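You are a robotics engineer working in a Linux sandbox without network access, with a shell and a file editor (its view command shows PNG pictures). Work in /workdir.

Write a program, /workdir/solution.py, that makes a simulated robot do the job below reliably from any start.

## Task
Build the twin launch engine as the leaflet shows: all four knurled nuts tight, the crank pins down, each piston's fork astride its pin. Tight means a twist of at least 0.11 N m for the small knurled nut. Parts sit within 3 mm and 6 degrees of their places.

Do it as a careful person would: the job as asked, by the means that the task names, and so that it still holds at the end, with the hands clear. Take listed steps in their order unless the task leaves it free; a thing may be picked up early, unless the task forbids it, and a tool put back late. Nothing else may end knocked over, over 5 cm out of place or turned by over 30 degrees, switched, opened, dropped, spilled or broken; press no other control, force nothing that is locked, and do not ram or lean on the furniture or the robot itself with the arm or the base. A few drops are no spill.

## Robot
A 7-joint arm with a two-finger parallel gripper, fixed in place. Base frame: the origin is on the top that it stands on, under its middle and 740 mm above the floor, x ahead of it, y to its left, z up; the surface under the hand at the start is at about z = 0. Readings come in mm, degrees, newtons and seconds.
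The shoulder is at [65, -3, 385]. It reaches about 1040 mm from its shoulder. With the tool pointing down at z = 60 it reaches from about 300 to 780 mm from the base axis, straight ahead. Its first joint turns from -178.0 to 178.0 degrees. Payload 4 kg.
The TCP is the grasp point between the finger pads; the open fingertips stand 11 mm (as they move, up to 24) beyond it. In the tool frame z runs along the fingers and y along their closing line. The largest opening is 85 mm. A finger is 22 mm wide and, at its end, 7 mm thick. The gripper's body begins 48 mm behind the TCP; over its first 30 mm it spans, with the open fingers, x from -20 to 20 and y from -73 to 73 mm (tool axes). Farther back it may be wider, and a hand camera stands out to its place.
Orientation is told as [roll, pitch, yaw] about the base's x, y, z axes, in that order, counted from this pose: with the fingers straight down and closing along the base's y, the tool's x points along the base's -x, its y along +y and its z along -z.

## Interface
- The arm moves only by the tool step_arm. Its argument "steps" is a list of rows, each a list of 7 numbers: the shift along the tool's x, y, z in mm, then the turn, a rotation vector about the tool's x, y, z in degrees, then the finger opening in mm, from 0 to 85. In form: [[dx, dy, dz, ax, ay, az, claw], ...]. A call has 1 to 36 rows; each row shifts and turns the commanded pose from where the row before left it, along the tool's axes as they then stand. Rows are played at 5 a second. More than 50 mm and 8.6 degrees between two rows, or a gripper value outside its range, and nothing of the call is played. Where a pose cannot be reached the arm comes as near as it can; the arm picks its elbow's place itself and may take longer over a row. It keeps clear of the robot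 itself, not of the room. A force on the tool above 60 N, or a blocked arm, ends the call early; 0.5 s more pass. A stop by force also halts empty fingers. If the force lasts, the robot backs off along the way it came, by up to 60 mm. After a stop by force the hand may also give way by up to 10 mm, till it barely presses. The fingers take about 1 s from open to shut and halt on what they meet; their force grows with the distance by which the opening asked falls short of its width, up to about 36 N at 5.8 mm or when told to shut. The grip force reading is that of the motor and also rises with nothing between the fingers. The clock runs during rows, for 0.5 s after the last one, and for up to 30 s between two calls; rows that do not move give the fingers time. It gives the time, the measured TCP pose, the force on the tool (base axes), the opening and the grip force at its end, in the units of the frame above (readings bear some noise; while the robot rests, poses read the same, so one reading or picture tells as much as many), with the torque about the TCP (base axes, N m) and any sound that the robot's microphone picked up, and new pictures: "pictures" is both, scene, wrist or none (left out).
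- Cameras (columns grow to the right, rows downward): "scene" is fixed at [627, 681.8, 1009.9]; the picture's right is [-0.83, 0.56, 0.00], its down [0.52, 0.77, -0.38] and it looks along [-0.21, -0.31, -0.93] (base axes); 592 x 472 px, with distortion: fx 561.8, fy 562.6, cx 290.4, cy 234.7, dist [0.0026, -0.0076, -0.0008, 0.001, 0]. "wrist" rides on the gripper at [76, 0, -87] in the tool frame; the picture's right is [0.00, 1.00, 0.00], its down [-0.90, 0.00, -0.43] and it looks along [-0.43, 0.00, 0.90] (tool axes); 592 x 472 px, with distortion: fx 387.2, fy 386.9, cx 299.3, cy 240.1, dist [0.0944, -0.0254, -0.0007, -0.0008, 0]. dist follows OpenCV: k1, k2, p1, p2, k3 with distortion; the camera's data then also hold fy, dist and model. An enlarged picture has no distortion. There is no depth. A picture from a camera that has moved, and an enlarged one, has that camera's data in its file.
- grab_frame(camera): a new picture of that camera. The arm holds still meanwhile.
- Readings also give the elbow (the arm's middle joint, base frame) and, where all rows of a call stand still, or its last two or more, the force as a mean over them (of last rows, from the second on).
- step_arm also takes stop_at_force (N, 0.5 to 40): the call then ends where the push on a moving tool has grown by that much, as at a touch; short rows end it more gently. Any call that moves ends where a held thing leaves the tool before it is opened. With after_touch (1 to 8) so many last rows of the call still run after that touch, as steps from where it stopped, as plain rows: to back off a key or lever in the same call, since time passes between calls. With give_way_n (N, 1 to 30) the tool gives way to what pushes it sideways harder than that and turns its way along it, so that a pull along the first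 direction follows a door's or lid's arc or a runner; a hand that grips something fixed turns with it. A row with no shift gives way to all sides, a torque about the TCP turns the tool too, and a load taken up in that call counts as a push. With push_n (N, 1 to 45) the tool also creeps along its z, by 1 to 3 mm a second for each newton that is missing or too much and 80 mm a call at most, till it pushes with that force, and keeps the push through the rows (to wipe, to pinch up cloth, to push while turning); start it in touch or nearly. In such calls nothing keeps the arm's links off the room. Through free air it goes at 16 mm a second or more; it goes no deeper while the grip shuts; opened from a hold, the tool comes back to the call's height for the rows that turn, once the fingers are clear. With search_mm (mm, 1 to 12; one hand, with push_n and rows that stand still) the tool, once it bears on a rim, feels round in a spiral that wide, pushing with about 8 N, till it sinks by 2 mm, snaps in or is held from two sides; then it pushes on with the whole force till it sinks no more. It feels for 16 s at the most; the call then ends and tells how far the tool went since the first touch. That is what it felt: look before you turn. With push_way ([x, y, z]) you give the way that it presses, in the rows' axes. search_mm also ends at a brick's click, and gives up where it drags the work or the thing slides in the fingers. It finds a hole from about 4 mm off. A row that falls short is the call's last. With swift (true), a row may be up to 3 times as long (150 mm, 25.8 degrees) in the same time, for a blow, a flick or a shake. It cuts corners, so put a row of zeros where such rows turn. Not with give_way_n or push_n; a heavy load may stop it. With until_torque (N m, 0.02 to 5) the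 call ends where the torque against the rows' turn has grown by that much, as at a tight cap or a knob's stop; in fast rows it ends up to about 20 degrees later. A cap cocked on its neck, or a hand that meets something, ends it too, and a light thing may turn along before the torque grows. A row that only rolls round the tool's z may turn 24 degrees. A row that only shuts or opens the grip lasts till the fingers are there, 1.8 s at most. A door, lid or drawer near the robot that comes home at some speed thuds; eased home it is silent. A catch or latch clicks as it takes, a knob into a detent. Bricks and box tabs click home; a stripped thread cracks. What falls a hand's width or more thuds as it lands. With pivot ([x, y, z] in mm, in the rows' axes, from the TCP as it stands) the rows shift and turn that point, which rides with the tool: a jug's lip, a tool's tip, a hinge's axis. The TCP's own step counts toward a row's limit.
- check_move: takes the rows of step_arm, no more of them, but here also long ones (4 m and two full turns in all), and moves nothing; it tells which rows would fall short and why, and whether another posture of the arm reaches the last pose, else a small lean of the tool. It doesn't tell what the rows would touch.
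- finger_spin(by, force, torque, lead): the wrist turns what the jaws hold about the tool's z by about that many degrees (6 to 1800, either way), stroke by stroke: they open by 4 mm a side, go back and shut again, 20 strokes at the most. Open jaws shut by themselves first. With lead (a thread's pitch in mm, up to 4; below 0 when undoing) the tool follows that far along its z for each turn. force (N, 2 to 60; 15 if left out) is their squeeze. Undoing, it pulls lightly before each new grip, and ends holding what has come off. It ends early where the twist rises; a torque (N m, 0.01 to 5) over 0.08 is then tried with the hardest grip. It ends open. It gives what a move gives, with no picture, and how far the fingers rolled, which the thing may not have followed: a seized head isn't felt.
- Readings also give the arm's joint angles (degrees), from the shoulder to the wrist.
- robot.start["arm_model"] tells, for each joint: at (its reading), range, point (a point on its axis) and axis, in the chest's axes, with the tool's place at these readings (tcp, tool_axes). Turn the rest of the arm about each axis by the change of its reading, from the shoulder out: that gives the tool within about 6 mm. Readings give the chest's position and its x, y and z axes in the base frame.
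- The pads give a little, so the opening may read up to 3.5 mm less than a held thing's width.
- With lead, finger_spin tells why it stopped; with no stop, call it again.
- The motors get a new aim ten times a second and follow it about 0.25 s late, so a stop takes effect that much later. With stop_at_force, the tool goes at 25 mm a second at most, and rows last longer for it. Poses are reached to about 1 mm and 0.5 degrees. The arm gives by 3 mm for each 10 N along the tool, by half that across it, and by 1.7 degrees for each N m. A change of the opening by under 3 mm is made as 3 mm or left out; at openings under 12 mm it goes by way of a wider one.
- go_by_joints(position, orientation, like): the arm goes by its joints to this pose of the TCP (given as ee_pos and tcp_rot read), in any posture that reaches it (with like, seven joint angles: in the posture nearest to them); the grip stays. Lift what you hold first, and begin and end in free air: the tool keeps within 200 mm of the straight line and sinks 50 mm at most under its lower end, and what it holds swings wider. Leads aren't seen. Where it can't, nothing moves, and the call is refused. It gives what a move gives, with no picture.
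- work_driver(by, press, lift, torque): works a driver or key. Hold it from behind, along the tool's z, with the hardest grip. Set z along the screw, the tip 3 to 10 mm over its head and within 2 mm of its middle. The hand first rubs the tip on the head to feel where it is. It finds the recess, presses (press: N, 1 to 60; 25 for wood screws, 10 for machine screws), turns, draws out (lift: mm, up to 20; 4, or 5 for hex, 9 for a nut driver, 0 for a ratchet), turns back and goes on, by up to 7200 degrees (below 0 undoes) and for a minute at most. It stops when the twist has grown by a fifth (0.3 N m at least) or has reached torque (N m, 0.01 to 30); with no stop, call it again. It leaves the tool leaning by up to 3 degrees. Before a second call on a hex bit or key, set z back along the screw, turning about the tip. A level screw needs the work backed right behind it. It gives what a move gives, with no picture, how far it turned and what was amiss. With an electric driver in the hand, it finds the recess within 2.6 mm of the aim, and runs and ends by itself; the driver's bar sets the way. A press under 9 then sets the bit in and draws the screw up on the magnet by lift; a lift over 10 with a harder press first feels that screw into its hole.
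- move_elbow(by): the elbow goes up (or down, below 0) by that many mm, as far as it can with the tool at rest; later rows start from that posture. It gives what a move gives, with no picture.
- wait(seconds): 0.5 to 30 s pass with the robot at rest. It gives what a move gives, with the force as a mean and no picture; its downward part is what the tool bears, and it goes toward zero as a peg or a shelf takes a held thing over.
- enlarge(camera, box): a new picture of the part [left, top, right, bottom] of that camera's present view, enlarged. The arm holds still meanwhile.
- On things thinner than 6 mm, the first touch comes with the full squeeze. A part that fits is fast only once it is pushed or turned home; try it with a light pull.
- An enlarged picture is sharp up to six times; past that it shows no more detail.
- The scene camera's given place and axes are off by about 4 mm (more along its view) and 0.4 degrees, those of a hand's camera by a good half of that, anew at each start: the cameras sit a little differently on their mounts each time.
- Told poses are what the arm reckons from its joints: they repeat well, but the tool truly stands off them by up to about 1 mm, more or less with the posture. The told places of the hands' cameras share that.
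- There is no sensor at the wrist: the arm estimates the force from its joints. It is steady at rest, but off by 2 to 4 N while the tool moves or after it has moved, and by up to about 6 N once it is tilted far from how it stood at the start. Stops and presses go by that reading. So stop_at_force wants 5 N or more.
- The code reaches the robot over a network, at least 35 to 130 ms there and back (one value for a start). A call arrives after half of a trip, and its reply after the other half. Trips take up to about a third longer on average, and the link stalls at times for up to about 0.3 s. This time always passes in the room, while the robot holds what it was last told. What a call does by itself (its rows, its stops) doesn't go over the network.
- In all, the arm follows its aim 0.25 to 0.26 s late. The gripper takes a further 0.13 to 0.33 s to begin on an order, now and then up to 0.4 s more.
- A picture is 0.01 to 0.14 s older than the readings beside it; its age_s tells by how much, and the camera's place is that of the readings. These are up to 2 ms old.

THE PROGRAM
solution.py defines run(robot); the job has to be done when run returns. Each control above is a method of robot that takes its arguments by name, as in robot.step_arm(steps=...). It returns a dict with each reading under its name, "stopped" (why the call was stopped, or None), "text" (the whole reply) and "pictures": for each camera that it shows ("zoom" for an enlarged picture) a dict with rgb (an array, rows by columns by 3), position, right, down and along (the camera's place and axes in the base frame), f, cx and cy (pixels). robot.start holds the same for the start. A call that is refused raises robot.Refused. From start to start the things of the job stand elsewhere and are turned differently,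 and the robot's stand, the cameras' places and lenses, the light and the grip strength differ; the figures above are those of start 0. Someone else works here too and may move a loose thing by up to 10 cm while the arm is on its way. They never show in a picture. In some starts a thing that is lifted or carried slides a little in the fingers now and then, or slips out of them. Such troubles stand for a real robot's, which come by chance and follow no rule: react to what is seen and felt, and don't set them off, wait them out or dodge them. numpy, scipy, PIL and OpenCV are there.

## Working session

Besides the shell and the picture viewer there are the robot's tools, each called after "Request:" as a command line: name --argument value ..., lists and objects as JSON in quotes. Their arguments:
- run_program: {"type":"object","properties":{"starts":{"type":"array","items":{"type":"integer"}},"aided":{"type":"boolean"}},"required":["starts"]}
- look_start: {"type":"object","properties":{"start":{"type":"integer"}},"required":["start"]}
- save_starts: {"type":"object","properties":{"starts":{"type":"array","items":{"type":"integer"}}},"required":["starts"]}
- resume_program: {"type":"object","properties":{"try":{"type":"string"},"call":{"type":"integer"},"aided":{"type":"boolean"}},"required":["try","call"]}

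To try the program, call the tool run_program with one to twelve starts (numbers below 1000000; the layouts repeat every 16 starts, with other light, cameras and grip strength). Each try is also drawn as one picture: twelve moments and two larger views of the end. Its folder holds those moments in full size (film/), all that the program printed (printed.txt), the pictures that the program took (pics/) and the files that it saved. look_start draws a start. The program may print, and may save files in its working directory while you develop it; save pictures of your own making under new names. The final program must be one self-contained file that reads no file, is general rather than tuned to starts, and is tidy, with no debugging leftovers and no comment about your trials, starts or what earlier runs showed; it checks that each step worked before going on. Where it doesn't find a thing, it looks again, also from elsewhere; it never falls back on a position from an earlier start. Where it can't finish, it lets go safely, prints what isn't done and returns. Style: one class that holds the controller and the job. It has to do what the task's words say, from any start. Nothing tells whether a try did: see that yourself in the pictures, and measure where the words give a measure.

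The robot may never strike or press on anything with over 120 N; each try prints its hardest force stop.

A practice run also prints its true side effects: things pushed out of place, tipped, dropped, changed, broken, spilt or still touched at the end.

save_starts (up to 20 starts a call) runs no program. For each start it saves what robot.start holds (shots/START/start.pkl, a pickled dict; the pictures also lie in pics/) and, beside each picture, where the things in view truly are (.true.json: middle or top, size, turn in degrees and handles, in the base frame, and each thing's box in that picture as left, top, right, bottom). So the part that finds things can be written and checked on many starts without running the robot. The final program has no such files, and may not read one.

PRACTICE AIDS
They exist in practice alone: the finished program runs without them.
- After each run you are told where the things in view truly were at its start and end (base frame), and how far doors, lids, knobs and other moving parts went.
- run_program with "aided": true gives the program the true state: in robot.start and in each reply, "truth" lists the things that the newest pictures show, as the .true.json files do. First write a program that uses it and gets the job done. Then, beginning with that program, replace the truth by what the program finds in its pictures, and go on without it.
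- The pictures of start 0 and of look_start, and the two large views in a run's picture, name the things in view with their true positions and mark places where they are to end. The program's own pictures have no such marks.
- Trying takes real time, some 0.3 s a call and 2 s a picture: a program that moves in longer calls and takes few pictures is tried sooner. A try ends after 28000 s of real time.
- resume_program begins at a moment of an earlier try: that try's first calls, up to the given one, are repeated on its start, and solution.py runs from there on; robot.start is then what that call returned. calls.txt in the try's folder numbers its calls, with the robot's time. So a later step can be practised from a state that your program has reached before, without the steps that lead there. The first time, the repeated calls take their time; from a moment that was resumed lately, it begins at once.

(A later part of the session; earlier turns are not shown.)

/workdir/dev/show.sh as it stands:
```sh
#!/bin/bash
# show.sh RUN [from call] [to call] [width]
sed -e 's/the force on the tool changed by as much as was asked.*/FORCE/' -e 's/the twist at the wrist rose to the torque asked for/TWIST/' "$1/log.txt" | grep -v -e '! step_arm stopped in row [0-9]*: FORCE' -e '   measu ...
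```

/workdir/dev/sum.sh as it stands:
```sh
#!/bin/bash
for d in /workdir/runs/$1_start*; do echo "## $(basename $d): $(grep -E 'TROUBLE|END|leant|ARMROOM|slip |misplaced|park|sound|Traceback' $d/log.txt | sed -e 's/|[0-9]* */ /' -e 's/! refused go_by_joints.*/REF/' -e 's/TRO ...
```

Request:
run_program --starts '[82,83,86,90,93,94,95,96,97,101,103,104]'

```text
start 82: the program ran to its end; ended at 2164 s after 991 calls; force stops 0; side effects: none; picture: runs/055_start82/film.png
truly, at the start (base frame, mm): bright twin crank middle [560.0, 326.0, 30.0], turned 90.0 degrees; brass bearing keep middle [428.0, 151.0, 18.0], turned -167.0 degrees; brass bearing keep middle [440.0, 70.0, 18.0], turned -24.0 degrees; maroon disc wheel middle [395.0, 563.0, 48.0], turned -109.0 degrees; turned pillar middle [513.0, 122.0, 61.0], turned 90.0 degrees; turned pillar middle [463.0, 122.0, 61.0], turned 90.0 degrees; turned pillar middle [513.0, 169.0, 61.0], turned 90.0 degrees; turned pillar middle [463.0, 169.0, 61.0], turned 90.0 degrees; maroon cylinder platform middle [363.0, 63.0, 24.0], turned 90.0 degrees; lagged cylinder middle [586.0, 556.0, 38.0], turned 0.0 degrees; fork-ended piston middle [370.0, 520.0, 87.0], turned 90.0 degrees; brass gland head middle [317.0, 480.0, 23.0], turned 39.0 degrees; lagged cylinder middle [516.0, 668.0, 38.0], turned -142.0 degrees; fork-ended piston middle [370.0, 610.0, 87.0], turned 90.0 degrees; brass gland head middle [438.0, 666.0, 23.0], turned -6.0 degrees; small knurled nut middle [332.0, -25.0, 18.0], turned -53.0 degrees
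truly, at the end (base frame, mm): bright twin crank middle [420.0, 338.0, 62.0], turned 90.0 degrees; brass bearing keep middle [420.0, 263.0, 72.0], turned 90.0 degrees; brass bearing keep middle [420.0, 387.0, 72.0], turned -90.0 degrees; maroon disc wheel middle [420.0, 416.0, 65.0], turned -90.0 degrees; turned pillar middle [399.0, 368.0, 85.0], turned -150.0 degrees; turned pillar middle [440.0, 368.0, 85.0], turned -135.0 degrees; turned pillar middle [399.0, 282.0, 85.0], turned -132.0 degrees; turned pillar middle [441.0, 282.0, 85.0], turned 104.0 degrees; maroon cylinder platform middle [420.0, 325.0, 129.0], turned 90.0 degrees; lagged cylinder middle [420.0, 300.0, 153.0], turned -139.0 degrees; fork-ended piston middle [420.0, 301.0, 123.0], turned 90.0 degrees; brass gland head middle [420.0, 300.0, 183.0], turned -81.0 degrees; lagged cylinder middle [420.0, 348.0, 153.0], turned -101.0 degrees; fork-ended piston middle [420.0, 349.0, 123.0], turned 90.0 degrees; brass gland head middle [420.0, 349.0, 183.0], turned -160.0 degrees; small knurled nut middle [441.0, 387.0, 84.0], turned -56.0 degrees
Out of place at the last look: nothing

start 83: the program ran to its end; ended at 2024 s after 999 calls; force stops 0; side effects: none; picture: runs/055_start83/film.png
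truly, at the start (base frame, mm): bright twin crank middle [590.0, 132.0, 30.0], turned 135.0 degrees; brass bearing keep middle [804.0, -145.0, 18.0], turned 113.0 degrees; brass bearing keep middle [745.0, -244.0, 16.0], turned -126.0 degrees; maroon disc wheel middle [456.0, 205.0, 48.0], turned -134.0 degrees; turned pillar middle [701.0, -46.0, 61.0], turned 135.0 degrees; turned pillar middle [665.0, -81.0, 61.0], turned 135.0 degrees; turned pillar middle [668.0, -12.0, 61.0], turned 135.0 degrees; turned pillar middle [632.0, -48.0, 61.0], turned 135.0 degrees; maroon cylinder platform middle [636.0, -193.0, 24.0], turned 135.0 degrees; lagged cylinder middle [359.0, -4.0, 38.0], turned -59.0 degrees; fork-ended piston middle [318.0, 134.0, 87.0], turned 135.0 degrees; brass gland head middle [495.0, 275.0, 23.0], turned 147.0 degrees; lagged cylinder middle [375.0, 342.0, 38.0], turned -83.0 degrees; fork-ended piston middle [254.0, 198.0, 87.0], turned 135.0 degrees; brass gland head middle [234.0, 289.0, 23.0], turned 112.0 degrees; small knurled nut middle [695.0, -269.0, 18.0], turned -179.0 degrees
truly, at the end (base frame, mm): bright twin crank middle [483.0, 42.0, 62.0], turned 135.0 degrees; brass bearing keep middle [535.0, -11.0, 72.0], turned 135.0 degrees; brass bearing keep middle [448.0, 76.0, 72.0], turned -45.0 degrees; maroon disc wheel middle [427.0, 96.0, 65.0], turned 135.0 degrees; turned pillar middle [446.0, 48.0, 85.0], turned 33.0 degrees; turned pillar middle [476.0, 78.0, 85.0], turned 36.0 degrees; turned pillar middle [507.0, -13.0, 85.0], turned -139.0 degrees; turned pillar middle [536.0, 17.0, 85.0], turned 170.0 degrees; maroon cylinder platform middle [491.0, 33.0, 129.0], turned 135.0 degrees; lagged cylinder middle [508.0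, 16.0, 153.0], turned 0.0 degrees; fork-ended piston middle [508.0, 16.0, 123.0], turned -45.0 degrees; brass gland head middle [508.0, 16.0, 183.0], turned 121.0 degrees; lagged cylinder middle [474.0, 50.0, 153.0], turned -74.0 degrees; fork-ended piston middle [475.0, 50.0, 123.0], turned -45.0 degrees; brass gland head middle [475.0, 50.0, 183.0], turned 47.0 degrees; small knurled nut middle [433.0, 61.0, 84.0], turned 138.0 degrees
Out of place at the last look: nothing

start 86: the program ran to its end; ended at 1883 s after 941 calls; force stops 0; side effects: none; picture: runs/055_start86/film.png
truly, at the start (base frame, mm): bright twin crank middle [590.0, 61.0, 30.0], turned 135.0 degrees; brass bearing keep middle [782.0, -236.0, 18.0], turned -68.0 degrees; brass bearing keep middle [715.0, -329.0, 18.0], turned 96.0 degrees; maroon disc wheel middle [372.0, -70.0, 48.0], turned 171.0 degrees; turned pillar middle [701.0, -116.0, 61.0], turned 135.0 degrees; turned pillar middle [665.0, -152.0, 61.0], turned 135.0 degrees; turned pillar middle [668.0, -83.0, 61.0], turned 135.0 degrees; turned pillar middle [632.0, -119.0, 61.0], turned 135.0 degrees; maroon cylinder platform middle [637.0, -264.0, 24.0], turned 135.0 degrees; lagged cylinder middle [450.0, 226.0, 38.0], turned 148.0 degrees; fork-ended piston middle [318.0, 64.0, 87.0], turned 135.0 degrees; brass gland head middle [369.0, 126.0, 23.0], turned 82.0 degrees; lagged cylinder middle [262.0, 331.0, 18.0], turned 47.0 degrees; fork-ended piston middle [255.0, 127.0, 87.0], turned 135.0 degrees; brass gland head middle [238.0, 194.0, 23.0], turned -134.0 degrees; small knurled nut middle [716.0, -247.0, 18.0], turned -64.0 degrees
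truly, at the end (base frame, mm): bright twin crank middle [483.0, -29.0, 62.0], turned 135.0 degrees; brass bearing keep middle [535.0, -82.0, 72.0], turned 135.0 degrees; brass bearing keep middle [447.0, 6.0, 72.0], turned -45.0 degrees; maroon disc wheel middle [427.0, 26.0, 65.0], turned 135.0 degrees; turned pillar middle [446.0, -23.0, 85.0], turned -177.0 degrees; turned pillar middle [476.0, 7.0, 85.0], turned 152.0 degrees; turned pillar middle [507.0, -84.0, 85.0], turned 89.0 degrees; turned pillar middle [537.0, -54.0, 85.0], turned -118.0 degrees; maroon cylinder platform middle [492.0, -38.0, 129.0], turned 135.0 degrees; lagged cylinder middle [509.0, -55.0, 153.0], turned -138.0 degrees; fork-ended piston middle [509.0, -55.0, 123.0], turned 135.0 degrees; brass gland head middle [509.0, -55.0, 183.0], turned -85.0 degrees; lagged cylinder middle [475.0, -21.0, 153.0], turned -142.0 degrees; fork-ended piston middle [475.0, -21.0, 123.0], turned 136.0 degrees; brass gland head middle [474.0, -21.0, 183.0], turned 167.0 degrees; small knurled nut middle [462.0, 20.0, 84.0], turned -79.0 degrees
Out of place at the last look: nothing

start 90: the program ran to its end; ended at 2005 s after 984 calls; force stops 0; side effects: none; picture: runs/055_start90/film.png
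truly, at the start (base frame, mm): bright twin crank middle [590.0, 61.0, 30.0], turned 135.0 degrees; brass bearing keep middle [815.0, -101.0, 18.0], turned -140.0 degrees; brass bearing keep middle [815.0, -227.0, 18.0], turned -165.0 degrees; maroon disc wheel middle [422.0, 108.0, 48.0], turned -44.0 degrees; turned pillar middle [701.0, -116.0, 61.0], turned 135.0 degrees; turned pillar middle [665.0, -152.0, 61.0], turned 135.0 degrees; turned pillar middle [668.0, -83.0, 61.0], turned 135.0 degrees; turned pillar middle [632.0, -119.0, 61.0], turned 135.0 degrees; maroon cylinder platform middle [637.0, -264.0, 24.0], turned 135.0 degrees; lagged cylinder middle [351.0, 104.0, 38.0], turned 128.0 degrees; fork-ended piston middle [318.0, 64.0, 87.0], turned 135.0 degrees; brass gland head middle [326.0, -61.0, 15.0], turned -19.0 degrees; lagged cylinder middle [388.0, 313.0, 38.0], turned -10.0 degrees; fork-ended piston middle [255.0, 127.0, 87.0], turned 135.0 degrees; brass gland head middle [288.0, 301.0, 13.0], turned 150.0 degrees; small knurled nut middle [646.0, -178.0, 18.0], turned -146.0 degrees
truly, at the end (base frame, mm): bright twin crank middle [482.0, -29.0, 62.0], turned 135.0 degrees; brass bearing keep middle [536.0, -82.0, 72.0], turned -45.0 degrees; brass bearing keep middle [448.0, 6.0, 72.0], turned -45.0 degrees; maroon disc wheel middle [427.0, 26.0, 65.0], turned -45.0 degrees; turned pillar middle [476.0, 7.0, 85.0], turned 124.0 degrees; turned pillar middle [507.0, -84.0, 85.0], turned -174.0 degrees; turned pillar middle [537.0, -54.0, 85.0], turned 161.0 degrees; maroon cylinder platform middle [492.0, -38.0, 129.0], turned 135.0 degrees; lagged cylinder middle [508.0, -55.0, 153.0], turned 128.0 degrees; fork-ended piston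 middle [508.0, -55.0, 123.0], turned 134.0 degrees; brass gland head middle [508.0, -55.0, 183.0], turned -51.0 degrees; lagged cylinder middle [475.0, -21.0, 153.0], turned -29.0 degrees; fork-ended piston middle [475.0, -21.0, 123.0], turned 136.0 degrees; brass gland head middle [475.0, -21.0, 183.0], turned -21.0 degrees; small knurled nut middle [550.0, -67.0, 84.0], turned -78.0 degrees; small knurled nut middle [463.0, 20.0, 84.0], turned 88.0 degrees
Out of place at the last look: nothing

start 93: the program ran to its end; ended at 2877 s after 1037 calls; force stops 0; side effects: none; picture: runs/055_start93/film.png
truly, at the start (base frame, mm): bright twin crank middle [374.0, 510.0, 30.0], turned 180.0 degrees; brass bearing keep middle [725.0, 563.0, 16.0], turned 177.0 degrees; brass bearing keep middle [621.0, 399.0, 18.0], turned -156.0 degrees; maroon disc wheel middle [205.0, 441.0, 48.0], turned -160.0 degrees; turned pillar middle [578.0, 463.0, 61.0], turned 180.0 degrees; turned pillar middle [578.0, 413.0, 61.0], turned 180.0 degrees; turned pillar middle [531.0, 463.0, 61.0], turned 180.0 degrees; turned pillar middle [531.0, 413.0, 61.0], turned 180.0 degrees; maroon cylinder platform middle [637.0, 313.0, 24.0], turned 180.0 degrees; lagged cylinder middle [133.0, 356.0, 38.0], turned 4.0 degrees; fork-ended piston middle [180.0, 320.0, 87.0], turned -180.0 degrees; brass gland head middle [177.0, 265.0, 23.0], turned 139.0 degrees; lagged cylinder middle [15.0, 320.0, 38.0], turned 169.0 degrees; fork-ended piston middle [90.0, 320.0, 87.0], turned 180.0 degrees; brass gland head middle [73.0, 366.0, 23.0], turned 8.0 degrees; small knurled nut middle [616.0, 472.0, 18.0], turned 8.0 degrees
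truly, at the end (base frame, mm): bright twin crank middle [362.0, 370.0, 62.0], turned 180.0 degrees; brass bearing keep middle [313.0, 370.0, 72.0], turned 179.0 degrees; brass bearing keep middle [437.0, 371.0, 72.0], turned 0.0 degrees; maroon disc wheel middle [284.0, 370.0, 65.0], turned 180.0 degrees; turned pillar middle [331.0, 391.0, 85.0], turned 173.0 degrees; turned pillar middle [120.0, 479.0, 18.0], turned -36.0 degrees; turned pillar middle [418.0, 349.0, 85.0], turned 161.0 degrees; turned pillar middle [417.0, 391.0, 85.0], turned 174.0 degrees; maroon cylinder platform middle [637.0, 313.0, 24.0], turned 180.0 degrees; lagged cylinder middle [133.0, 356.0, 38.0], turned 4.0 degrees; fork-ended piston middle [180.0, 320.0, 87.0], turned 180.0 degrees; brass gland head middle [177.0, 265.0, 23.0], turned 139.0 degrees; lagged cylinder middle [15.0, 320.0, 38.0], turned 169.0 degrees; fork-ended piston middle [90.0, 320.0, 87.0], turned 180.0 degrees; brass gland head middle [73.0, 366.0, 23.0], turned 8.0 degrees; small knurled nut middle [313.0, 391.0, 84.0], turned -83.0 degrees
Not done, because the pillar slipped out of the fingers: pillar, platform, cylinder, cylinder, piston, piston, head, head

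start 94: the simulator could not run this start; take another

start 95: the program ran to its end; ended at 2636 s after 1177 calls; force stops 0; side effects: lt pillar2 on the floor; picture: runs/055_start95/film.png
truly, at the start (base frame, mm): bright twin crank middle [504.0, 68.0, 21.0], turned -38.0 degrees; brass bearing keep middle [653.0, -182.0, 18.0], turned -107.0 degrees; brass bearing keep middle [842.0, -147.0, 16.0], turned -127.0 degrees; maroon disc wheel middle [288.0, 45.0, 48.0], turned 125.0 degrees; turned pillar middle [665.0, -81.0, 61.0], turned 135.0 degrees; turned pillar middle [630.0, -116.0, 61.0], turned 135.0 degrees; turned pillar middle [632.0, -48.0, 61.0], turned 135.0 degrees; turned pillar middle [597.0, -83.0, 61.0], turned 135.0 degrees; maroon cylinder platform middle [601.0, -229.0, 24.0], turned 135.0 degrees; lagged cylinder middle [399.0, 286.0, 38.0], turned -109.0 degrees; fork-ended piston middle [283.0, 99.0, 87.0], turned 135.0 degrees; brass gland head middle [309.0, 139.0, 23.0], turned -43.0 degrees; lagged cylinder middle [229.0, 284.0, 38.0], turned 163.0 degrees; fork-ended piston middle [219.0, 163.0, 87.0], turned 135.0 degrees; brass gland head middle [268.0, 214.0, 23.0], turned -140.0 degrees; small knurled nut middle [692.0, -234.0, 18.0], turned -2.0 degrees
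truly, at the end (base frame, mm): bright twin crank middle [447.0, 6.0, 62.0], turned 135.0 degrees; brass bearing keep middle [500.0, -47.0, 72.0], turned 135.0 degrees; brass bearing keep middle [413.0, 41.0, 72.0], turned 135.0 degrees; maroon disc wheel middle [392.0, 61.0, 65.0], turned 135.0 degrees; turned pillar middle [671.0, -85.0, 61.0], turned 135.0 degrees; turned pillar middle [472.0, -48.0, 85.0], turned -137.0 degrees; turned pillar middle [501.0, -19.0, 85.0], turned 173.0 degrees; maroon cylinder platform middle [601.0, -229.0, 24.0], turned 135.0 degrees; lagged cylinder middle [399.0, 286.0, 38.0], turned -109.0 degrees; fork-ended piston middle [283.0, 99.0, 87.0], turned 135.0 degrees; brass gland head middle [309.0, 140.0, 23.0], turned -43.0 degrees; lagged cylinder middle [229.0, 285.0, 38.0], turned 163.0 degrees; fork-ended piston middle [219.0, 163.0, 87.0], turned 135.0 degrees; brass gland head middle [268.0, 215.0, 23.0], turned -140.0 degrees; small knurled nut middle [427.0, 56.0, 84.0], turned 51.0 degrees; small knurled nut middle [515.0, -32.0, 84.0], turned 142.0 degrees
Not done, because the fingers did not get hold of the pillar: pillar, pillar, platform, cylinder, cylinder, piston, piston, head, head

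start 96: the program ran to its end; ended at 2590 s after 1243 calls; force stops 0; side effects: none; picture: runs/055_start96/film.png
truly, at the start (base frame, mm): bright twin crank middle [479.0, 423.0, 21.0], turned 45.0 degrees; brass bearing keep middle [592.0, 268.0, 18.0], turned -103.0 degrees; brass bearing keep middle [601.0, 404.0, 18.0], turned -122.0 degrees; maroon disc wheel middle [261.0, 356.0, 48.0], turned 127.0 degrees; turned pillar middle [628.0, 363.0, 61.0], turned -180.0 degrees; turned pillar middle [628.0, 313.0, 61.0], turned -180.0 degrees; turned pillar middle [581.0, 363.0, 61.0], turned -180.0 degrees; turned pillar middle [581.0, 313.0, 61.0], turned -180.0 degrees; maroon cylinder platform middle [687.0, 213.0, 24.0], turned -180.0 degrees; lagged cylinder middle [170.0, 339.0, 38.0], turned -140.0 degrees; fork-ended piston middle [230.0, 220.0, 87.0], turned -180.0 degrees; brass gland head middle [184.0, 173.0, 23.0], turned 175.0 degrees; lagged cylinder middle [91.0, 264.0, 38.0], turned 24.0 degrees; fork-ended piston middle [140.0, 220.0, 87.0], turned 180.0 degrees; brass gland head middle [74.0, 443.0, 23.0], turned 71.0 degrees; small knurled nut middle [789.0, 394.0, 18.0], turned 6.0 degrees
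truly, at the end (base frame, mm): bright twin crank middle [412.0, 270.0, 62.0], turned 180.0 degrees; brass bearing keep middle [487.0, 271.0, 72.0], turned -180.0 degrees; brass bearing keep middle [363.0, 270.0, 72.0], turned -180.0 degrees; maroon disc wheel middle [334.0, 270.0, 65.0], turned 0.0 degrees; turned pillar middle [382.0, 291.0, 85.0], turned -126.0 degrees; turned pillar middle [468.0, 249.0, 85.0], turned 169.0 degrees; turned pillar middle [468.0, 291.0, 85.0], turned -147.0 degrees; maroon cylinder platform middle [425.0, 270.0, 129.0], turned 180.0 degrees; lagged cylinder middle [449.0, 270.0, 153.0], turned -152.0 degrees; fork-ended piston middle [449.0, 270.0, 123.0], turned -179.0 degrees; brass gland head middle [448.0, 270.0, 183.0], turned 133.0 degrees; lagged cylinder middle [401.0, 270.0, 153.0], turned -35.0 degrees; fork-ended piston middle [400.0, 270.0, 123.0], turned -180.0 degrees; brass gland head middle [400.0, 270.0, 183.0], turned 8.0 degrees; small knurled nut middle [363.0, 249.0, 84.0], turned 75.0 degrees; small knurled nut middle [487.0, 291.0, 84.0], turned -137.0 degrees
Out of place at the last look: nothing

start 97: the program ran to its end; ended at 1891 s after 931 calls; force stops 0; side effects: none; picture: runs/055_start97/film.png
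truly, at the start (base frame, mm): bright twin crank middle [560.0, 326.0, 30.0], turned 90.0 degrees; brass bearing keep middle [532.0, 8.0, 18.0], turned -175.0 degrees; brass bearing keep middle [495.0, 60.0, 18.0], turned 90.0 degrees; maroon disc wheel middle [606.0, 417.0, 48.0], turned -162.0 degrees; turned pillar middle [513.0, 122.0, 61.0], turned 90.0 degrees; turned pillar middle [463.0, 122.0, 61.0], turned 90.0 degrees; turned pillar middle [513.0, 169.0, 61.0], turned 90.0 degrees; turned pillar middle [463.0, 169.0, 61.0], turned 90.0 degrees; maroon cylinder platform middle [363.0, 63.0, 24.0], turned 90.0 degrees; lagged cylinder middle [555.0, 568.0, 38.0], turned 90.0 degrees; fork-ended piston middle [370.0, 520.0, 87.0], turned 90.0 degrees; brass gland head middle [450.0, 534.0, 23.0], turned 71.0 degrees; lagged cylinder middle [364.0, 658.0, 38.0], turned -148.0 degrees; fork-ended piston middle [370.0, 610.0, 87.0], turned 90.0 degrees; brass gland head middle [533.0, 707.0, 13.0], turned 56.0 degrees; small knurled nut middle [590.0, 208.0, 18.0], turned 87.0 degrees
truly, at the end (base frame, mm): bright twin crank middle [420.0, 338.0, 62.0], turned 90.0 degrees; brass bearing keep middle [420.0, 387.0, 72.0], turned -90.0 degrees; brass bearing keep middle [420.0, 263.0, 72.0], turned 90.0 degrees; maroon disc wheel middle [420.0, 416.0, 65.0], turned -90.0 degrees; turned pillar middle [399.0, 368.0, 85.0], turned -102.0 degrees; turned pillar middle [441.0, 368.0, 85.0], turned 84.0 degrees; turned pillar middle [441.0, 282.0, 85.0], turned 63.0 degrees; maroon cylinder platform middle [420.0, 325.0, 129.0], turned -90.0 degrees; lagged cylinder middle [420.0, 301.0, 153.0], turned -45.0 degrees; fork-ended piston middle [420.0, 301.0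, 123.0], turned 90.0 degrees; brass gland head middle [420.0, 301.0, 183.0], turned 78.0 degrees; lagged cylinder middle [420.0, 349.0, 153.0], turned -37.0 degrees; fork-ended piston middle [420.0, 349.0, 123.0], turned 90.0 degrees; brass gland head middle [420.0, 348.0, 183.0], turned 84.0 degrees; small knurled nut middle [441.0, 263.0, 84.0], turned 82.0 degrees; small knurled nut middle [399.0, 387.0, 84.0], turned 97.0 degrees
Out of place at the last look: nothing

start 101: the program ran to its end; ended at 1986 s after 850 calls; force stops 0; side effects: none; picture: runs/055_start101/film.png
truly, at the start (base frame, mm): bright twin crank middle [374.0, 560.0, 30.0], turned -180.0 degrees; brass bearing keep middle [736.0, 507.0, 18.0], turned 171.0 degrees; brass bearing keep middle [532.0, 409.0, 18.0], turned -172.0 degrees; maroon disc wheel middle [207.0, 496.0, 48.0], turned -10.0 degrees; turned pillar middle [578.0, 513.0, 61.0], turned 180.0 degrees; turned pillar middle [578.0, 463.0, 61.0], turned 180.0 degrees; turned pillar middle [531.0, 513.0, 61.0], turned -180.0 degrees; turned pillar middle [531.0, 463.0, 61.0], turned 180.0 degrees; maroon cylinder platform middle [637.0, 363.0, 24.0], turned -180.0 degrees; lagged cylinder middle [182.0, 257.0, 19.0], turned 0.0 degrees; fork-ended piston middle [180.0, 370.0, 87.0], turned -180.0 degrees; brass gland head middle [253.0, 323.0, 23.0], turned 3.0 degrees; lagged cylinder middle [33.0, 417.0, 38.0], turned -115.0 degrees; fork-ended piston middle [90.0, 370.0, 87.0], turned -180.0 degrees; brass gland head middle [52.0, 622.0, 13.0], turned 175.0 degrees; small knurled nut middle [688.0, 622.0, 6.0], turned 103.0 degrees
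truly, at the end (base frame, mm): bright twin crank middle [362.0, 421.0, 62.0], turned 180.0 degrees; brass bearing keep middle [313.0, 420.0, 72.0], turned 0.0 degrees; brass bearing keep middle [437.0, 420.0, 72.0], turned -180.0 degrees; maroon disc wheel middle [207.0, 496.0, 48.0], turned -10.0 degrees; turned pillar middle [578.0, 513.0, 61.0], turned 180.0 degrees; turned pillar middle [578.0, 463.0, 61.0], turned -180.0 degrees; turned pillar middle [531.0, 513.0, 61.0], turned 180.0 degrees; turned pillar middle [531.0, 463.0, 61.0], turned -180.0 degrees; maroon cylinder platform middle [637.0, 363.0, 24.0], turned -180.0 degrees; lagged cylinder middle [182.0, 257.0, 19.0], turned 0.0 degrees; fork-ended piston middle [180.0, 370.0, 87.0], turned -180.0 degrees; brass gland head middle [253.0, 323.0, 23.0], turned 3.0 degrees; lagged cylinder middle [33.0, 417.0, 38.0], turned -115.0 degrees; fork-ended piston middle [90.0, 370.0, 87.0], turned -180.0 degrees; brass gland head middle [52.0, 623.0, 13.0], turned 175.0 degrees; small knurled nut middle [313.0, 441.0, 84.0], turned 95.0 degrees
Not done, because the nut slipped out of the fingers: nut, wheel, pillar, pillar, pillar, pillar, platform, cylinder, cylinder, piston, piston, head, head

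start 103: the program ran to its end; ended at 1947 s after 949 calls; force stops 0; side effects: none; picture: runs/055_start103/film.png
truly, at the start (base frame, mm): bright twin crank middle [554.0, 96.0, 30.0], turned 135.0 degrees; brass bearing keep middle [763.0, -196.0, 18.0], turned 38.0 degrees; brass bearing keep middle [716.0, -123.0, 18.0], turned 172.0 degrees; maroon disc wheel middle [381.0, 217.0, 48.0], turned 57.0 degrees; turned pillar middle [665.0, -81.0, 61.0], turned 135.0 degrees; turned pillar middle [630.0, -116.0, 61.0], turned 135.0 degrees; turned pillar middle [632.0, -48.0, 61.0], turned 135.0 degrees; turned pillar middle [597.0, -83.0, 61.0], turned 135.0 degrees; maroon cylinder platform middle [601.0, -229.0, 24.0], turned 135.0 degrees; lagged cylinder middle [236.0, 76.0, 38.0], turned -148.0 degrees; fork-ended piston middle [283.0, 99.0, 87.0], turned 135.0 degrees; brass gland head middle [300.0, 152.0, 23.0], turned -21.0 degrees; lagged cylinder middle [303.0, 343.0, 38.0], turned -94.0 degrees; fork-ended piston middle [219.0, 163.0, 87.0], turned 135.0 degrees; brass gland head middle [230.0, 236.0, 23.0], turned 80.0 degrees; small knurled nut middle [739.0, -65.0, 18.0], turned 159.0 degrees
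truly, at the end (base frame, mm): bright twin crank middle [448.0, 6.0, 62.0], turned 135.0 degrees; brass bearing keep middle [413.0, 41.0, 72.0], turned 134.0 degrees; brass bearing keep middle [500.0, -47.0, 72.0], turned 135.0 degrees; maroon disc wheel middle [392.0, 61.0, 65.0], turned -45.0 degrees; turned pillar middle [440.0, 42.0, 85.0], turned 139.0 degrees; turned pillar middle [472.0, -48.0, 85.0], turned 156.0 degrees; turned pillar middle [501.0, -19.0, 85.0], turned 98.0 degrees; maroon cylinder platform middle [456.0, -3.0, 129.0], turned 135.0 degrees; lagged cylinder middle [473.0, -19.0, 153.0], turned -164.0 degrees; fork-ended piston middle [473.0, -19.0, 123.0], turned 135.0 degrees; brass gland head middle [473.0, -19.0, 183.0], turned -71.0 degrees; lagged cylinder middle [439.0, 15.0, 153.0], turned -62.0 degrees; fork-ended piston middle [439.0, 15.0, 123.0], turned 136.0 degrees; brass gland head middle [439.0, 15.0, 183.0], turned 101.0 degrees; small knurled nut middle [515.0, -32.0, 84.0], turned 96.0 degrees; small knurled nut middle [485.0, -62.0, 84.0], turned 81.0 degrees
Out of place at the last look: nothing

start 104: the program ran to its end; ended at 1949 s after 1001 calls; force stops 0; side effects: none; picture: runs/055_start104/film.png
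truly, at the start (base frame, mm): bright twin crank middle [559.0, -5.0, 21.0], turned 101.0 degrees; brass bearing keep middle [678.0, -281.0, 18.0], turned 18.0 degrees; brass bearing keep middle [755.0, -212.0, 18.0], turned 100.0 degrees; maroon disc wheel middle [388.0, -138.0, 48.0], turned 157.0 degrees; turned pillar middle [665.0, -152.0, 61.0], turned 135.0 degrees; turned pillar middle [630.0, -187.0, 61.0], turned 135.0 degrees; turned pillar middle [632.0, -119.0, 61.0], turned 135.0 degrees; turned pillar middle [597.0, -154.0, 61.0], turned 135.0 degrees; maroon cylinder platform middle [601.0, -300.0, 24.0], turned 135.0 degrees; lagged cylinder middle [244.0, -22.0, 38.0], turned -112.0 degrees; fork-ended piston middle [283.0, 28.0, 87.0], turned 135.0 degrees; brass gland head middle [339.0, 46.0, 23.0], turned 75.0 degrees; lagged cylinder middle [355.0, 202.0, 38.0], turned 20.0 degrees; fork-ended piston middle [219.0, 92.0, 87.0], turned 135.0 degrees; brass gland head middle [264.0, 273.0, 16.0], turned 39.0 degrees; small knurled nut middle [729.0, -87.0, 18.0], turned -28.0 degrees
truly, at the end (base frame, mm): bright twin crank middle [448.0, -65.0, 62.0], turned 135.0 degrees; brass bearing keep middle [501.0, -118.0, 72.0], turned -45.0 degrees; brass bearing keep middle [413.0, -30.0, 72.0], turned -45.0 degrees; maroon disc wheel middle [392.0, -10.0, 65.0], turned 135.0 degrees; turned pillar middle [411.0, -58.0, 85.0], turned 106.0 degrees; turned pillar middle [440.0, -29.0, 85.0], turned -149.0 degrees; turned pillar middle [472.0, -119.0, 85.0], turned -119.0 degrees; turned pillar middle [501.0, -89.0, 85.0], turned 165.0 degrees; maroon cylinder platform middle [456.0, -74.0, 129.0], turned 135.0 degrees; lagged cylinder middle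 [473.0, -91.0, 153.0], turned -83.0 degrees; fork-ended piston middle [473.0, -90.0, 123.0], turned 135.0 degrees; brass gland head middle [473.0, -91.0, 183.0], turned 151.0 degrees; lagged cylinder middle [439.0, -57.0, 153.0], turned -65.0 degrees; fork-ended piston middle [439.0, -56.0, 123.0], turned 135.0 degrees; brass gland head middle [439.0, -57.0, 183.0], turned -116.0 degrees; small knurled nut middle [485.0, -133.0, 84.0], turned 3.0 degrees
Out of place at the last look: nothing
```

```bash
cd /workdir; dev/sum.sh 055 22 | cut -c1-1100
```

```text
## 055_start101: 279 nut did not go home;348 park [254.8 -51.9 44.3] 4.10;448 park [258.1 -59.3 43.1] 11.47;524 ARMROOM -8.39 [102.0 88.0 96.0 104.0 -86.0 95.0 -175.0];528 ARMROOM -10.93 [102.0 86.0 97.0 104.0 -84.0 96.0 -175.0];528 nut is no longer on its stud;529 ARMROOM -10.39 [102.0 85.0 101.0 103.0 -82.0 100.0 -175.0];560 slip 0.00 21.40 [62.2 20.3 101.7];560 nut slipped out of the fingers;592 slip 0.00 22.20 [61.4 21.0 102.0];592 nut slipped out of the fingers;624 slip 0.00 21.10 [60.7 21.3 101.4];624 nut slipped out of the fingers;656 slip 0.00 20.20 [61.3 20.9 103.1];656 nut slipped out of the fingers;688 slip 0.00 20.00 [61.7 20.8 101.8];688 nut slipped out of the fingers;720 slip 0.00 22.00 [60.3 20.2 102.1];720 nut slipped out of the fingers;752 slip 0.00 21.90 [61.3 20.5 101.5];752 nut slipped out of the fingers;784 slip 0.00 20.00 [61.5 21.2 101.7];
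## 055_start103: 205 nut did not go home;940 END 19;
## 055_start104: 323 nut did not go home;998 END 19;
## 055_start82: 164 keep is no longer where it was;986 END 19;
## 055_start83: 106 keep is no longer where it was;312 nut did not go home;998 END 19;
## 055_start86: 940 END 19;
## 055_start90: 913 head is no longer where it was;981 END 19;
## 055_start93: 140 keep cannot be gripped where it lies;190 park [262.5 -130.4 50.1] 20.73;252 nut is no longer where it was;684 slip 0.00 34.50 [-118.2 -59.3 166.8];684 pillar slipped out of the fingers;719 park [256.3 -133.7 43.9] 87.37;782 park [274.6 -69.8 39.6] 89.11;805 park [274.6 -69.0 39.1] 89.04;828 park [274.6 -69.7 39.2] 89.34;851 park [274.5 -69.9 39.8] 89.22;874 park [274.6 -70.1 40.1] 89.20;897 park [274.6 -69.6 39.2] 89.30;920 park [274.6 -69.9 38.6] 89.35;943 park [274.6 -69.1 39.7] 89.11;966 park [274.6 -70.2 38.8] 89.30;989 park [274.5 -69.9 38.9] 89.03;1012 park [274.6 -70.0 39.1] 89.42;1035 park [274.6 -69.8 39.9] 88.88;1036 slip 0.00 30.70 [257.4 -107.4 43.0];1036 pillar slipped out of the fingers;1037 END 11;
## 055_start95: 206 slip 0.00 20.00 [-375.2 -171.2 215.2];206 keep slipped out of the fingers;632 slip 0.00 19.90 [-155.6 -93.4 153.6];632 pillar slipped out of the fingers;666 slip 0.00 20.30 [-203.7 -43.1 137.5];666 pillar slipped out of the fingers;734 pillar is no longer where it was;990 fingers did not get hold of the pillar;999 pillar is no longer where it was;1173 fingers did not get hold of the pillar;1174 END 10;
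## 055_start96: 286 slip 0.00 24.20 [-243.1 -24.8 36.1];286 nut slipped out of the fingers;320 nut is no longer where it was;501 park [-9.78 -117.3 43.5] 90.40;596 slip 0.00 24.50 [-364.5 -122.2 111.4];596 nut slipped out of the fingers;828 slip 6.80 30.30 [-203.6 -42.5 82.0];828 pillar slipped out of the fingers;1176 slip 0.00 24.40 [350.5 -173.0 170.9];1176 head slipped out of the fingers;1243 END 19;
## 055_start97: 931 END 19;
```

```bash
cd /workdir; dev/show.sh runs/055_start93 675 830 150 | grep -v -e guide | head -50; ls runs/055_start93 | tr '\n' ' ' | cut -c1-700
```

```text
677   pre 0.55 1.00 [0.11 -0.12 0.00]
679   closed 12.20 12 42.10
682   hand 12.20 0.63 1.00 (0 0 0) [0.84 0.48 -0.91] [-0.28 -0.08 -0.00]
684    ! go_by_joints heard: thud | stopped: the held thing left the tool; the commanded pose is now the measured one
684   slip 0.00 34.50 [-118.2 -59.3 166.8]
684 TROUBLE the pillar slipped out of the fingers
684 == seat pillar [43.0 -21.0 84.8]
708 inspect pillar 2 [-89.7 -74.2 18.03] 90.00 0.41 1.00 (1.15 0.20)
708 plan (1.78 False 12 19 42.65)
714   pre 0.54 1.00 [-1.81 -0.45 0.00]
716   closed 11.80 12 42.20
719   hand 11.80 0.65 1.00 (0 0 0) [-0.15 0.23 0.22] [0.23 -0.01 0.25]
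719   park [256.3 -133.7 43.9] 87.37
724   hand 11.80 0.67 1.00 (0 0 0) [0.14 -0.03 0.40] [0.02 0.51 0.02]
728 == seat pillar [43.0 -21.0 84.8]
736 inspect pillar 2 [-202.4 -94.3 59.6] 0.00 0.59 1.00 (1.67 0.03)
736 plan (0.54 True 12 24 0.00)
740   pre 0.55 1.00 [-0.09 0.00 0.00]
742   closed 12.20 12 42.10
745   hand 12.20 0.61 1.00 (0 0 0) [0.06 0.42 -0.01] [-0.20 0.31 0.00]
750   hand 12.20 0.66 0.92 (0 0 0) [1.33 0.01 -2.16] [0.04 -0.67 0.00]
754   hand 12.20 0.69 0.91 (0 0 0) [0.12 0.02 -0.24] [0.02 -0.07 0.00]
759   stop [0.69 -0.13 -1.58] (-1.10 0.20 2.00)
760   home pillar 1.58 [0.17 0.17 -1.58] (-0.80 -0.70 9.40)
765   sits 0.69 0.74 [0.10 0.13 1.20] 1.21 0.44 0.69 0.69 148.77
765 == seat pillar [43.0 21.0 84.8]
773 inspect pillar 2 [276.6 -98.3 17.48] 90.00 0.43 1.00 (3.33 3.15)
773 plan (2.98 False 12 24 0.62)
777   pre 0.42 1.00 [0.68 0.36 0.00]
779   closed 11.80 12 41.90
782   hand 11.80 0.66 1.00 (0 0 0) [-0.18 0.25 0.50] [-0.00 -0.89 0.18]
782   park [274.6 -69.8 39.6] 89.11
785   hand 11.80 0.61 1.00 (0 0 0) [0.02 0.06 -0.01] [0.00 0.01 -0.14]
789 == seat pillar [43.0 21.0 84.8]
796 inspect pillar 2 [275.6 -99.1 17.53] 90.00 0.51 1.00 (1.40 0.63)
796 plan (2.69 False 12 24 0.04)
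800   pre 0.42 1.00 [0.03 0.52 0.00]
802   closed 11.80 12 41.60
805   hand 11.80 0.65 1.00 (0 0 0) [-1.00 0.26 -0.03] [-0.00 -0.96 0.02]
805   park [274.6 -69.0 39.1] 89.04
808   hand 11.80 0.62 1.00 (0 0 0) [-0.15 0.05 0.18] [-0.00 -0.09 0.00]
812 == seat pillar [43.0 21.0 84.8]
819 inspect pillar 2 [274.9 -99.5 17.76] 90.00 0.51 1.00 (0.72 0.87)
819 plan (2.46 False 12 24 0.02)
823   pre 0.42 1.00 [-0.03 0.23 0.00]
825   closed 11.80 12 41.60
828   hand 11.80 0.64 1.00 (0 0 0) [-0.35 0.27 0.21] [-0.00 -0.66 0.05]
828   park [274.6 -69.7 39.2] 89.34
calls.txt film film.png first log.txt pics printed.txt solution.py state_0051.pkl state_0094.pkl state_0131.pkl state_0140.pkl state_0147.pkl state_0154.pkl state_0199.pkl state_0235.pkl state_0252.pkl state_0334.pkl state_0401.pkl state_0468.pkl state_0535.pkl state_0594.pkl state_0630.pkl state_0666.pkl state_0684.pkl state_0728.pkl state_0765.pkl state_0789.pkl state_0812.pkl state_0835.pkl state_0858.pkl state_0881.pkl state_0904.pkl state_0927.pkl state_0950.pkl state_0973.pkl state_0996.pkl state_1019.pkl state_1036.pkl 
```

```bash
cd /workdir; dev/show.sh runs/055_start95 615 1180 190 | grep -v -e guide | head -70; grep -a " found \|gone" runs/055_start95/log.txt | awk -F'|' '$1>600' | cut -c1-120 | head -20
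```

```text
615   sits 0.68 0.84 [0.39 0.18 1.56] 1.62 0.29 0.68 0.68 138.24
615 == seat pillar [-43.0 21.0 84.8]
622 inspect pillar 2 [-156.0 -93.4 60.8] 0.00 0.57 1.00 (0.47 0.06)
622 plan (0.70 True 12 24 0.00)
626   pre 0.58 1.00 [-0.21 0.31 0.00]
628   closed 12.20 12 25.00
631   hand 12.20 0.65 1.00 (0 0 0) [-0.31 0.13 0.65] [0.57 0.28 -0.00]
632    ! step_arm stopped in row 5: the held thing left the tool; the commanded pose is now the measured one
632   slip 0.00 19.90 [-155.6 -93.4 153.6]
632 TROUBLE the pillar slipped out of the fingers
632 == seat pillar [-43.0 21.0 84.8]
633    ! step_arm heard: thud
656 inspect pillar 2 [-202.9 -43.7 60.8] 0.01 0.58 1.00 (0.82 0.05)
656 plan (0.62 True 12 24 0.01)
660   pre 0.48 1.00 [-0.37 -0.49 0.00]
662   closed 12.20 12 24.60
665   hand 12.20 0.55 1.00 (0 0 0) [-0.72 0.14 0.97] [0.53 0.47 -0.00]
666    ! step_arm stopped in row 4: the held thing left the tool; the commanded pose is now the measured one
666   slip 0.00 20.30 [-203.7 -43.1 137.5]
666 TROUBLE the pillar slipped out of the fingers
666 == seat pillar [-43.0 21.0 84.8]
692 inspect pillar 2 [-173.6 -93.9 18.52] 90.00 0.53 1.00 (0.59 0.57)
692 plan (8.90 True 12 19 15.00)
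698   pre 0.49 1.00 [-0.17 -0.46 0.00]
700   closed 12.20 12 24.90
703   hand 12.20 0.60 1.00 (0 0 0) [0.27 0.27 -0.91] [0.09 0.30 0.32]
704   ref 4 [-15.00 43.0 2.00 83.0 -20.00 51.0 -96.0] [-36.0 71.0 -0.00 67.0 -40.0 108.0 154.0]
709   hand 12.20 0.60 0.91 (0 0 0) [0.13 0.01 -0.14] [-0.01 0.18 -0.02]
713   hand 12.20 0.59 0.93 (0 0 0) [0.01 0.00 -0.01] [-0.00 0.01 -0.00]
718   stop [1.23 0.36 -0.60] (-3.00 -4.60 -4.20)
719   home pillar 1.44 [1.46 0.40 -0.14] (-2.60 -5.70 3.70)
724   sits 0.59 0.95 [0.12 0.37 0.38] 0.55 0.23 0.59 0.58 156.76
724 == seat pillar [43.0 -21.0 84.8]
726   ref 4 [-42.0 76.0 -11.00 60.0 -32.0 106.0 148.0] [-7.00 53.0 0.00 66.0 0.00 61.0 67.0]
734 inspect pillar 2 [-203.1 -95.3 19.61] 77.81 0.18 1.00 (40.94 78.27)
734 TROUBLE the pillar is no longer where it was
734 == seat pillar [43.0 -21.0 84.8]
788 inspect pillar 2 [371.3 74.0 4.58] 90.00 0.15 0.85 (12.27 0.17)
788 TROUBLE the pillar is no longer where it was
788 == seat pillar [43.0 -21.0 84.8]
842 inspect pillar 2 [376.2 11.86 10.77] 89.95 0.26 0.88 (7.39 0.49)
842 TROUBLE the pillar is no longer where it was
842 == seat pillar [43.0 -21.0 84.8]
866 inspect pillar 2 [309.1 -229.5 -16.30] 90.00 0.57 1.00 (48.34 50.08)
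866 TROUBLE the pillar is no longer where it was
866 == seat pillar [43.0 -21.0 84.8]
920 inspect pillar 2 [377.7 -101.0 10.49] 90.00 0.32 0.93 (12.96 0.14)
920 plan (3.07 False 12 19 30.76)
925   pre 0.31 0.99 [-2.15 -5.14 -0.00]
925 TROUBLE the pillar is no longer where it was
925 == seat pillar [43.0 -21.0 84.8]
950 inspect pillar 2 [379.0 -100.5 15.97] 90.00 0.30 0.94 (6.06 0.09)
950 plan (9.11 True 12 19 44.83)
955   pre 0.18 0.96 [0.98 3.34 -0.00]
955 TROUBLE the pillar is no longer where it was
955 == seat pillar [43.0 -21.0 84.8]
980 inspect pillar 2 [376.3 -95.3 11.80] 90.00 0.31 0.92 (7.78 0.05)
980 plan (2.51 False 12 19 36.92)
986   pre 0.40 0.99 [-0.52 1.77 0.00]
988   closed 0.00 12 20.00
990 TROUBLE the fingers did not get hold of the pillar
990 == seat pillar [43.0 -21.0 84.8]
999 inspect pillar 2 [-363.9 -230.6 15.24] 90.00 0.42 1.00 (9.68 5.89)
999 TROUBLE the pillar is no longer where it was
999 == seat pillar [43.0 -21.0 84.8]
1053 inspect pillar 2 [377.1 22.4 14.70] 90.00 0.31 0.89 (9.83 0.45)
1053 plan (6.80 False 12 24 25.62)
1058   pre 0.30 0.94 [4.11 4.27 -0.00]
1058 TROUBLE the pillar is no longer where it was
1058 == seat pillar [43.0 -21.0 84.8]
649|1141 found pillar [-361.2 -221.7 12.66] 84.77 0.31 1.00
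683|1178 found pillar [-173.6 -94.3 18.09] 89.45 0.46 1.00
704|1211    ! refused go_by_joints it found no way there; nothing moved
726|1237    ! refused go_by_joints it found no way there; nothing moved
781|1304 found pillar [376.8 81.6 12.43] 89.97 0.38 0.75
835|1362 found pillar [376.8 19.09 12.15] 89.99 0.36 0.78
859|1398 found pillar [302.4 -212.1 28.3] 58.36 0.43 1.00
913|1459 found pillar [376.8 -113.8 12.77] 89.87 0.37 0.87
943|1515 found pillar [376.5 -97.8 11.12] 89.98 0.39 0.96
973|1558 found pillar [377.7 -102.9 12.46] 89.99 0.36 0.86
1046|1648 found pillar [376.8 31.6 11.50] 89.55 0.34 0.73
1076|1686 found pillar [377.2 21.7 5.82] 89.93 0.29 0.82
1101|1708 found pillar [377.6 28.3 5.56] 89.89 0.30 0.81
1126|1724 gone pillar 0.09 0.90 326.01
1126|1725 found pillar [375.0 -99.8 15.24] 89.51 0.28 0.87
1156|1760 found pillar [376.8 54.7 11.57] 89.89 0.33 0.75
```

View /workdir/runs/055_start95/film.png

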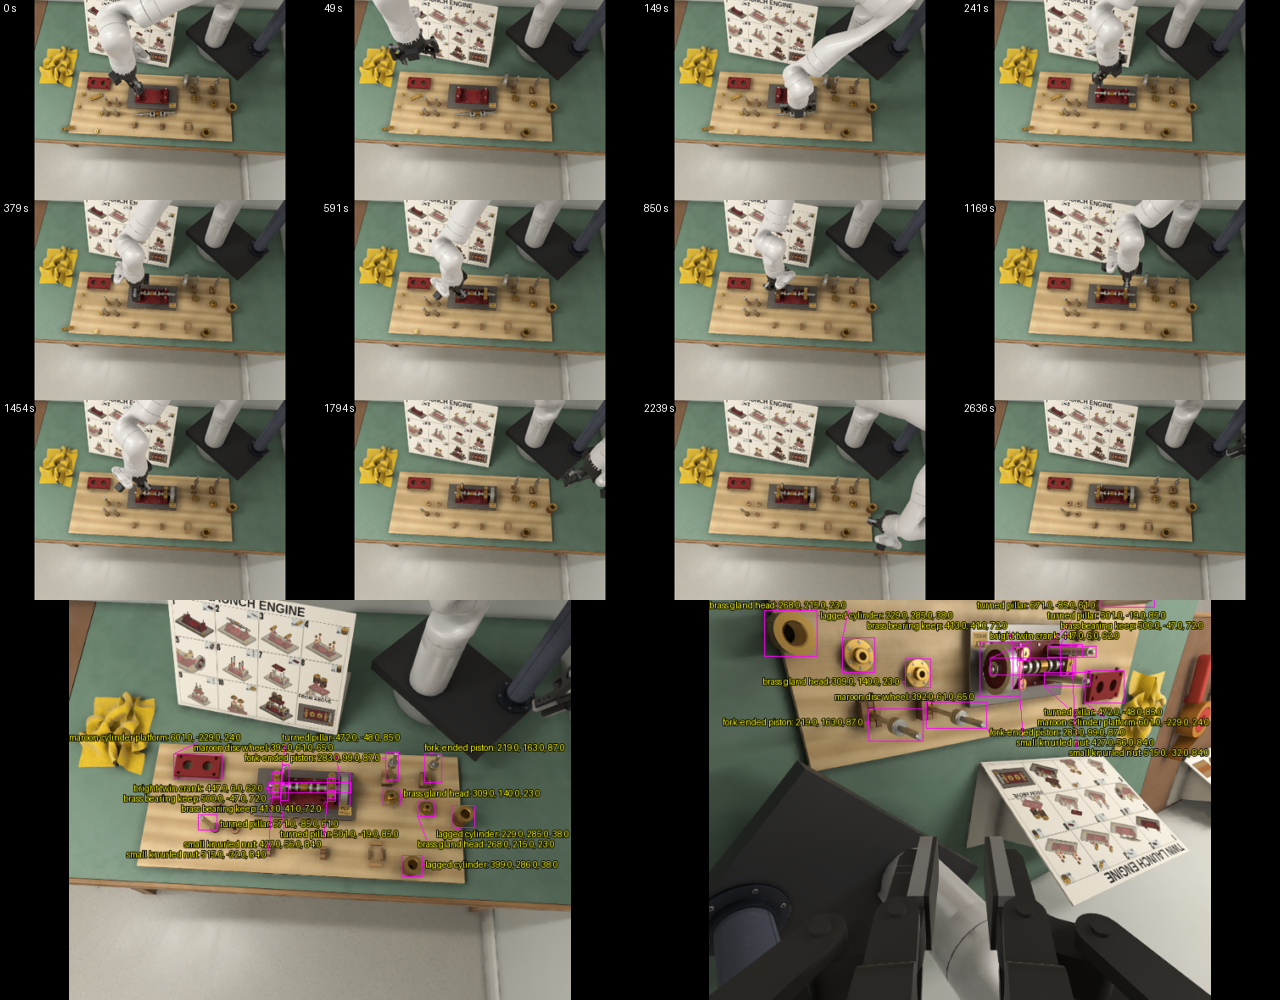

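```bash
cd /workdir; awk -F'|' '$1>=450 && $1<=565' runs/055_start101/log.txt | sed -e 's/|[0-9]* / /' -e 's/the force on the tool changed by as much as was asked.*/FORCE/' | grep -v -e guide -e measure -e ' hand ' -e ' pre ' | cut -c1-210 | head -50; sed -n 495,530p runs/055_start101/calls.txt | awk '{printf "%s %s %s; ", $1,$2,$4}'
```

```text
457 == seat nut [62.0 21.0 83.7]
466 inspect nut 2 [260.2 -55.4 18.54] 0.00 0.50 0.99 (1.11 10.70)
466 plan (1.40 True 16.90 28.90 0.00)
474   closed 16.80 16.90 26.60
491   home nut -0.34 [-0.59 0.17 0.35] (-0.60 -4.00 4.90)
496   sits 0.54 0.89 [0.05 -0.24 0.16] 0.30 0.82 0.54 0.56 100.40
502   nut 0.60 5.64 [-0.16 0.86 41.5] (-0.30 -0.30 0.60)
506   nut 0.58 4.86 [-0.18 0.12 23.6] (1.00 -0.30 -0.10)
510   nut 0.60 3.76 [-0.40 -0.26 23.3] (0.60 -0.50 0.80)
514   nut 0.59 2.99 [0.29 0.13 23.0] (-0.30 -0.90 -0.10)
518   nut 0.59 2.42 [0.22 0.26 23.4] (0.60 -0.90 0.70)
520    ! finger_spin fingers rolled: 716.0 | strokes: 6
522   nut 0.60 1.71 [0.69 0.30 23.1] (0.50 -0.40 2.20)
524    ARMROOM -8.39 [102.0 88.0 96.0 104.0 -86.0 95.0 -175.0]
525    ! finger_spin fingers rolled: 0.0 | strokes: 0 | stopped: the grip shut on nothing
527   nut 0.00 -2.33 [-20.1 -1.14 23.5] (-1.10 -1.50 1.80)
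528    ARMROOM -10.93 [102.0 86.0 97.0 104.0 -84.0 96.0 -175.0]
528 TROUBLE the nut is no longer on its stud
528 == seat nut [62.0 21.0 83.7]
529    ARMROOM -10.39 [102.0 85.0 101.0 103.0 -82.0 100.0 -175.0]
530    ARMROOM -10.39 [102.0 85.0 101.0 103.0 -82.0 100.0 -175.0]
545 found nut [61.8 21.0 84.6] 0.94 0.58 0.91
552 inspect nut 2 [61.7 21.3 84.7] 0.00 0.61 0.82 (0.31 0.94)
552 plan (0.82 True 16.90 28.90 0.00)
559   closed 16.80 16.90 26.30
560   slip 0.00 21.40 [62.2 20.3 101.7]
560 TROUBLE the nut slipped out of the fingers
560 == seat nut [62.0 21.0 83.7]
495 1184.3 enlarge; 496 1184.4 enlarge; 497 1186.4 step_arm; 498 1187.2 step_arm; 499 1192.5 go_by_joints; 500 1193.9 step_arm; 501 1195.0 wait; 502 1195.0 enlarge; 503 1196.4 step_arm; 504 1209.9 step_arm; 505 1211.0 wait; 506 1211.0 enlarge; 507 1211.8 step_arm; 508 1225.3 step_arm; 509 1226.4 wait; 510 1226.4 enlarge; 511 1227.2 step_arm; 512 1240.5 step_arm; 513 1241.5 wait; 514 1241.6 enlarge; 515 1242.4 step_arm; 516 1255.9 step_arm; 517 1257.0 wait; 518 1257.1 enlarge; 519 1257.9 step_arm; 520 1317.5 finger_spin; 521 1318.6 wait; 522 1318.7 enlarge; 523 1326.5 step_arm; 524 1333.6 step_arm; 525 1335.6 finger_spin; 526 1336.8 wait; 527 1336.8 enlarge; 528 1338.2 step_arm; 529 1339.1 step_arm; 530 1341.3 step_arm; 
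```

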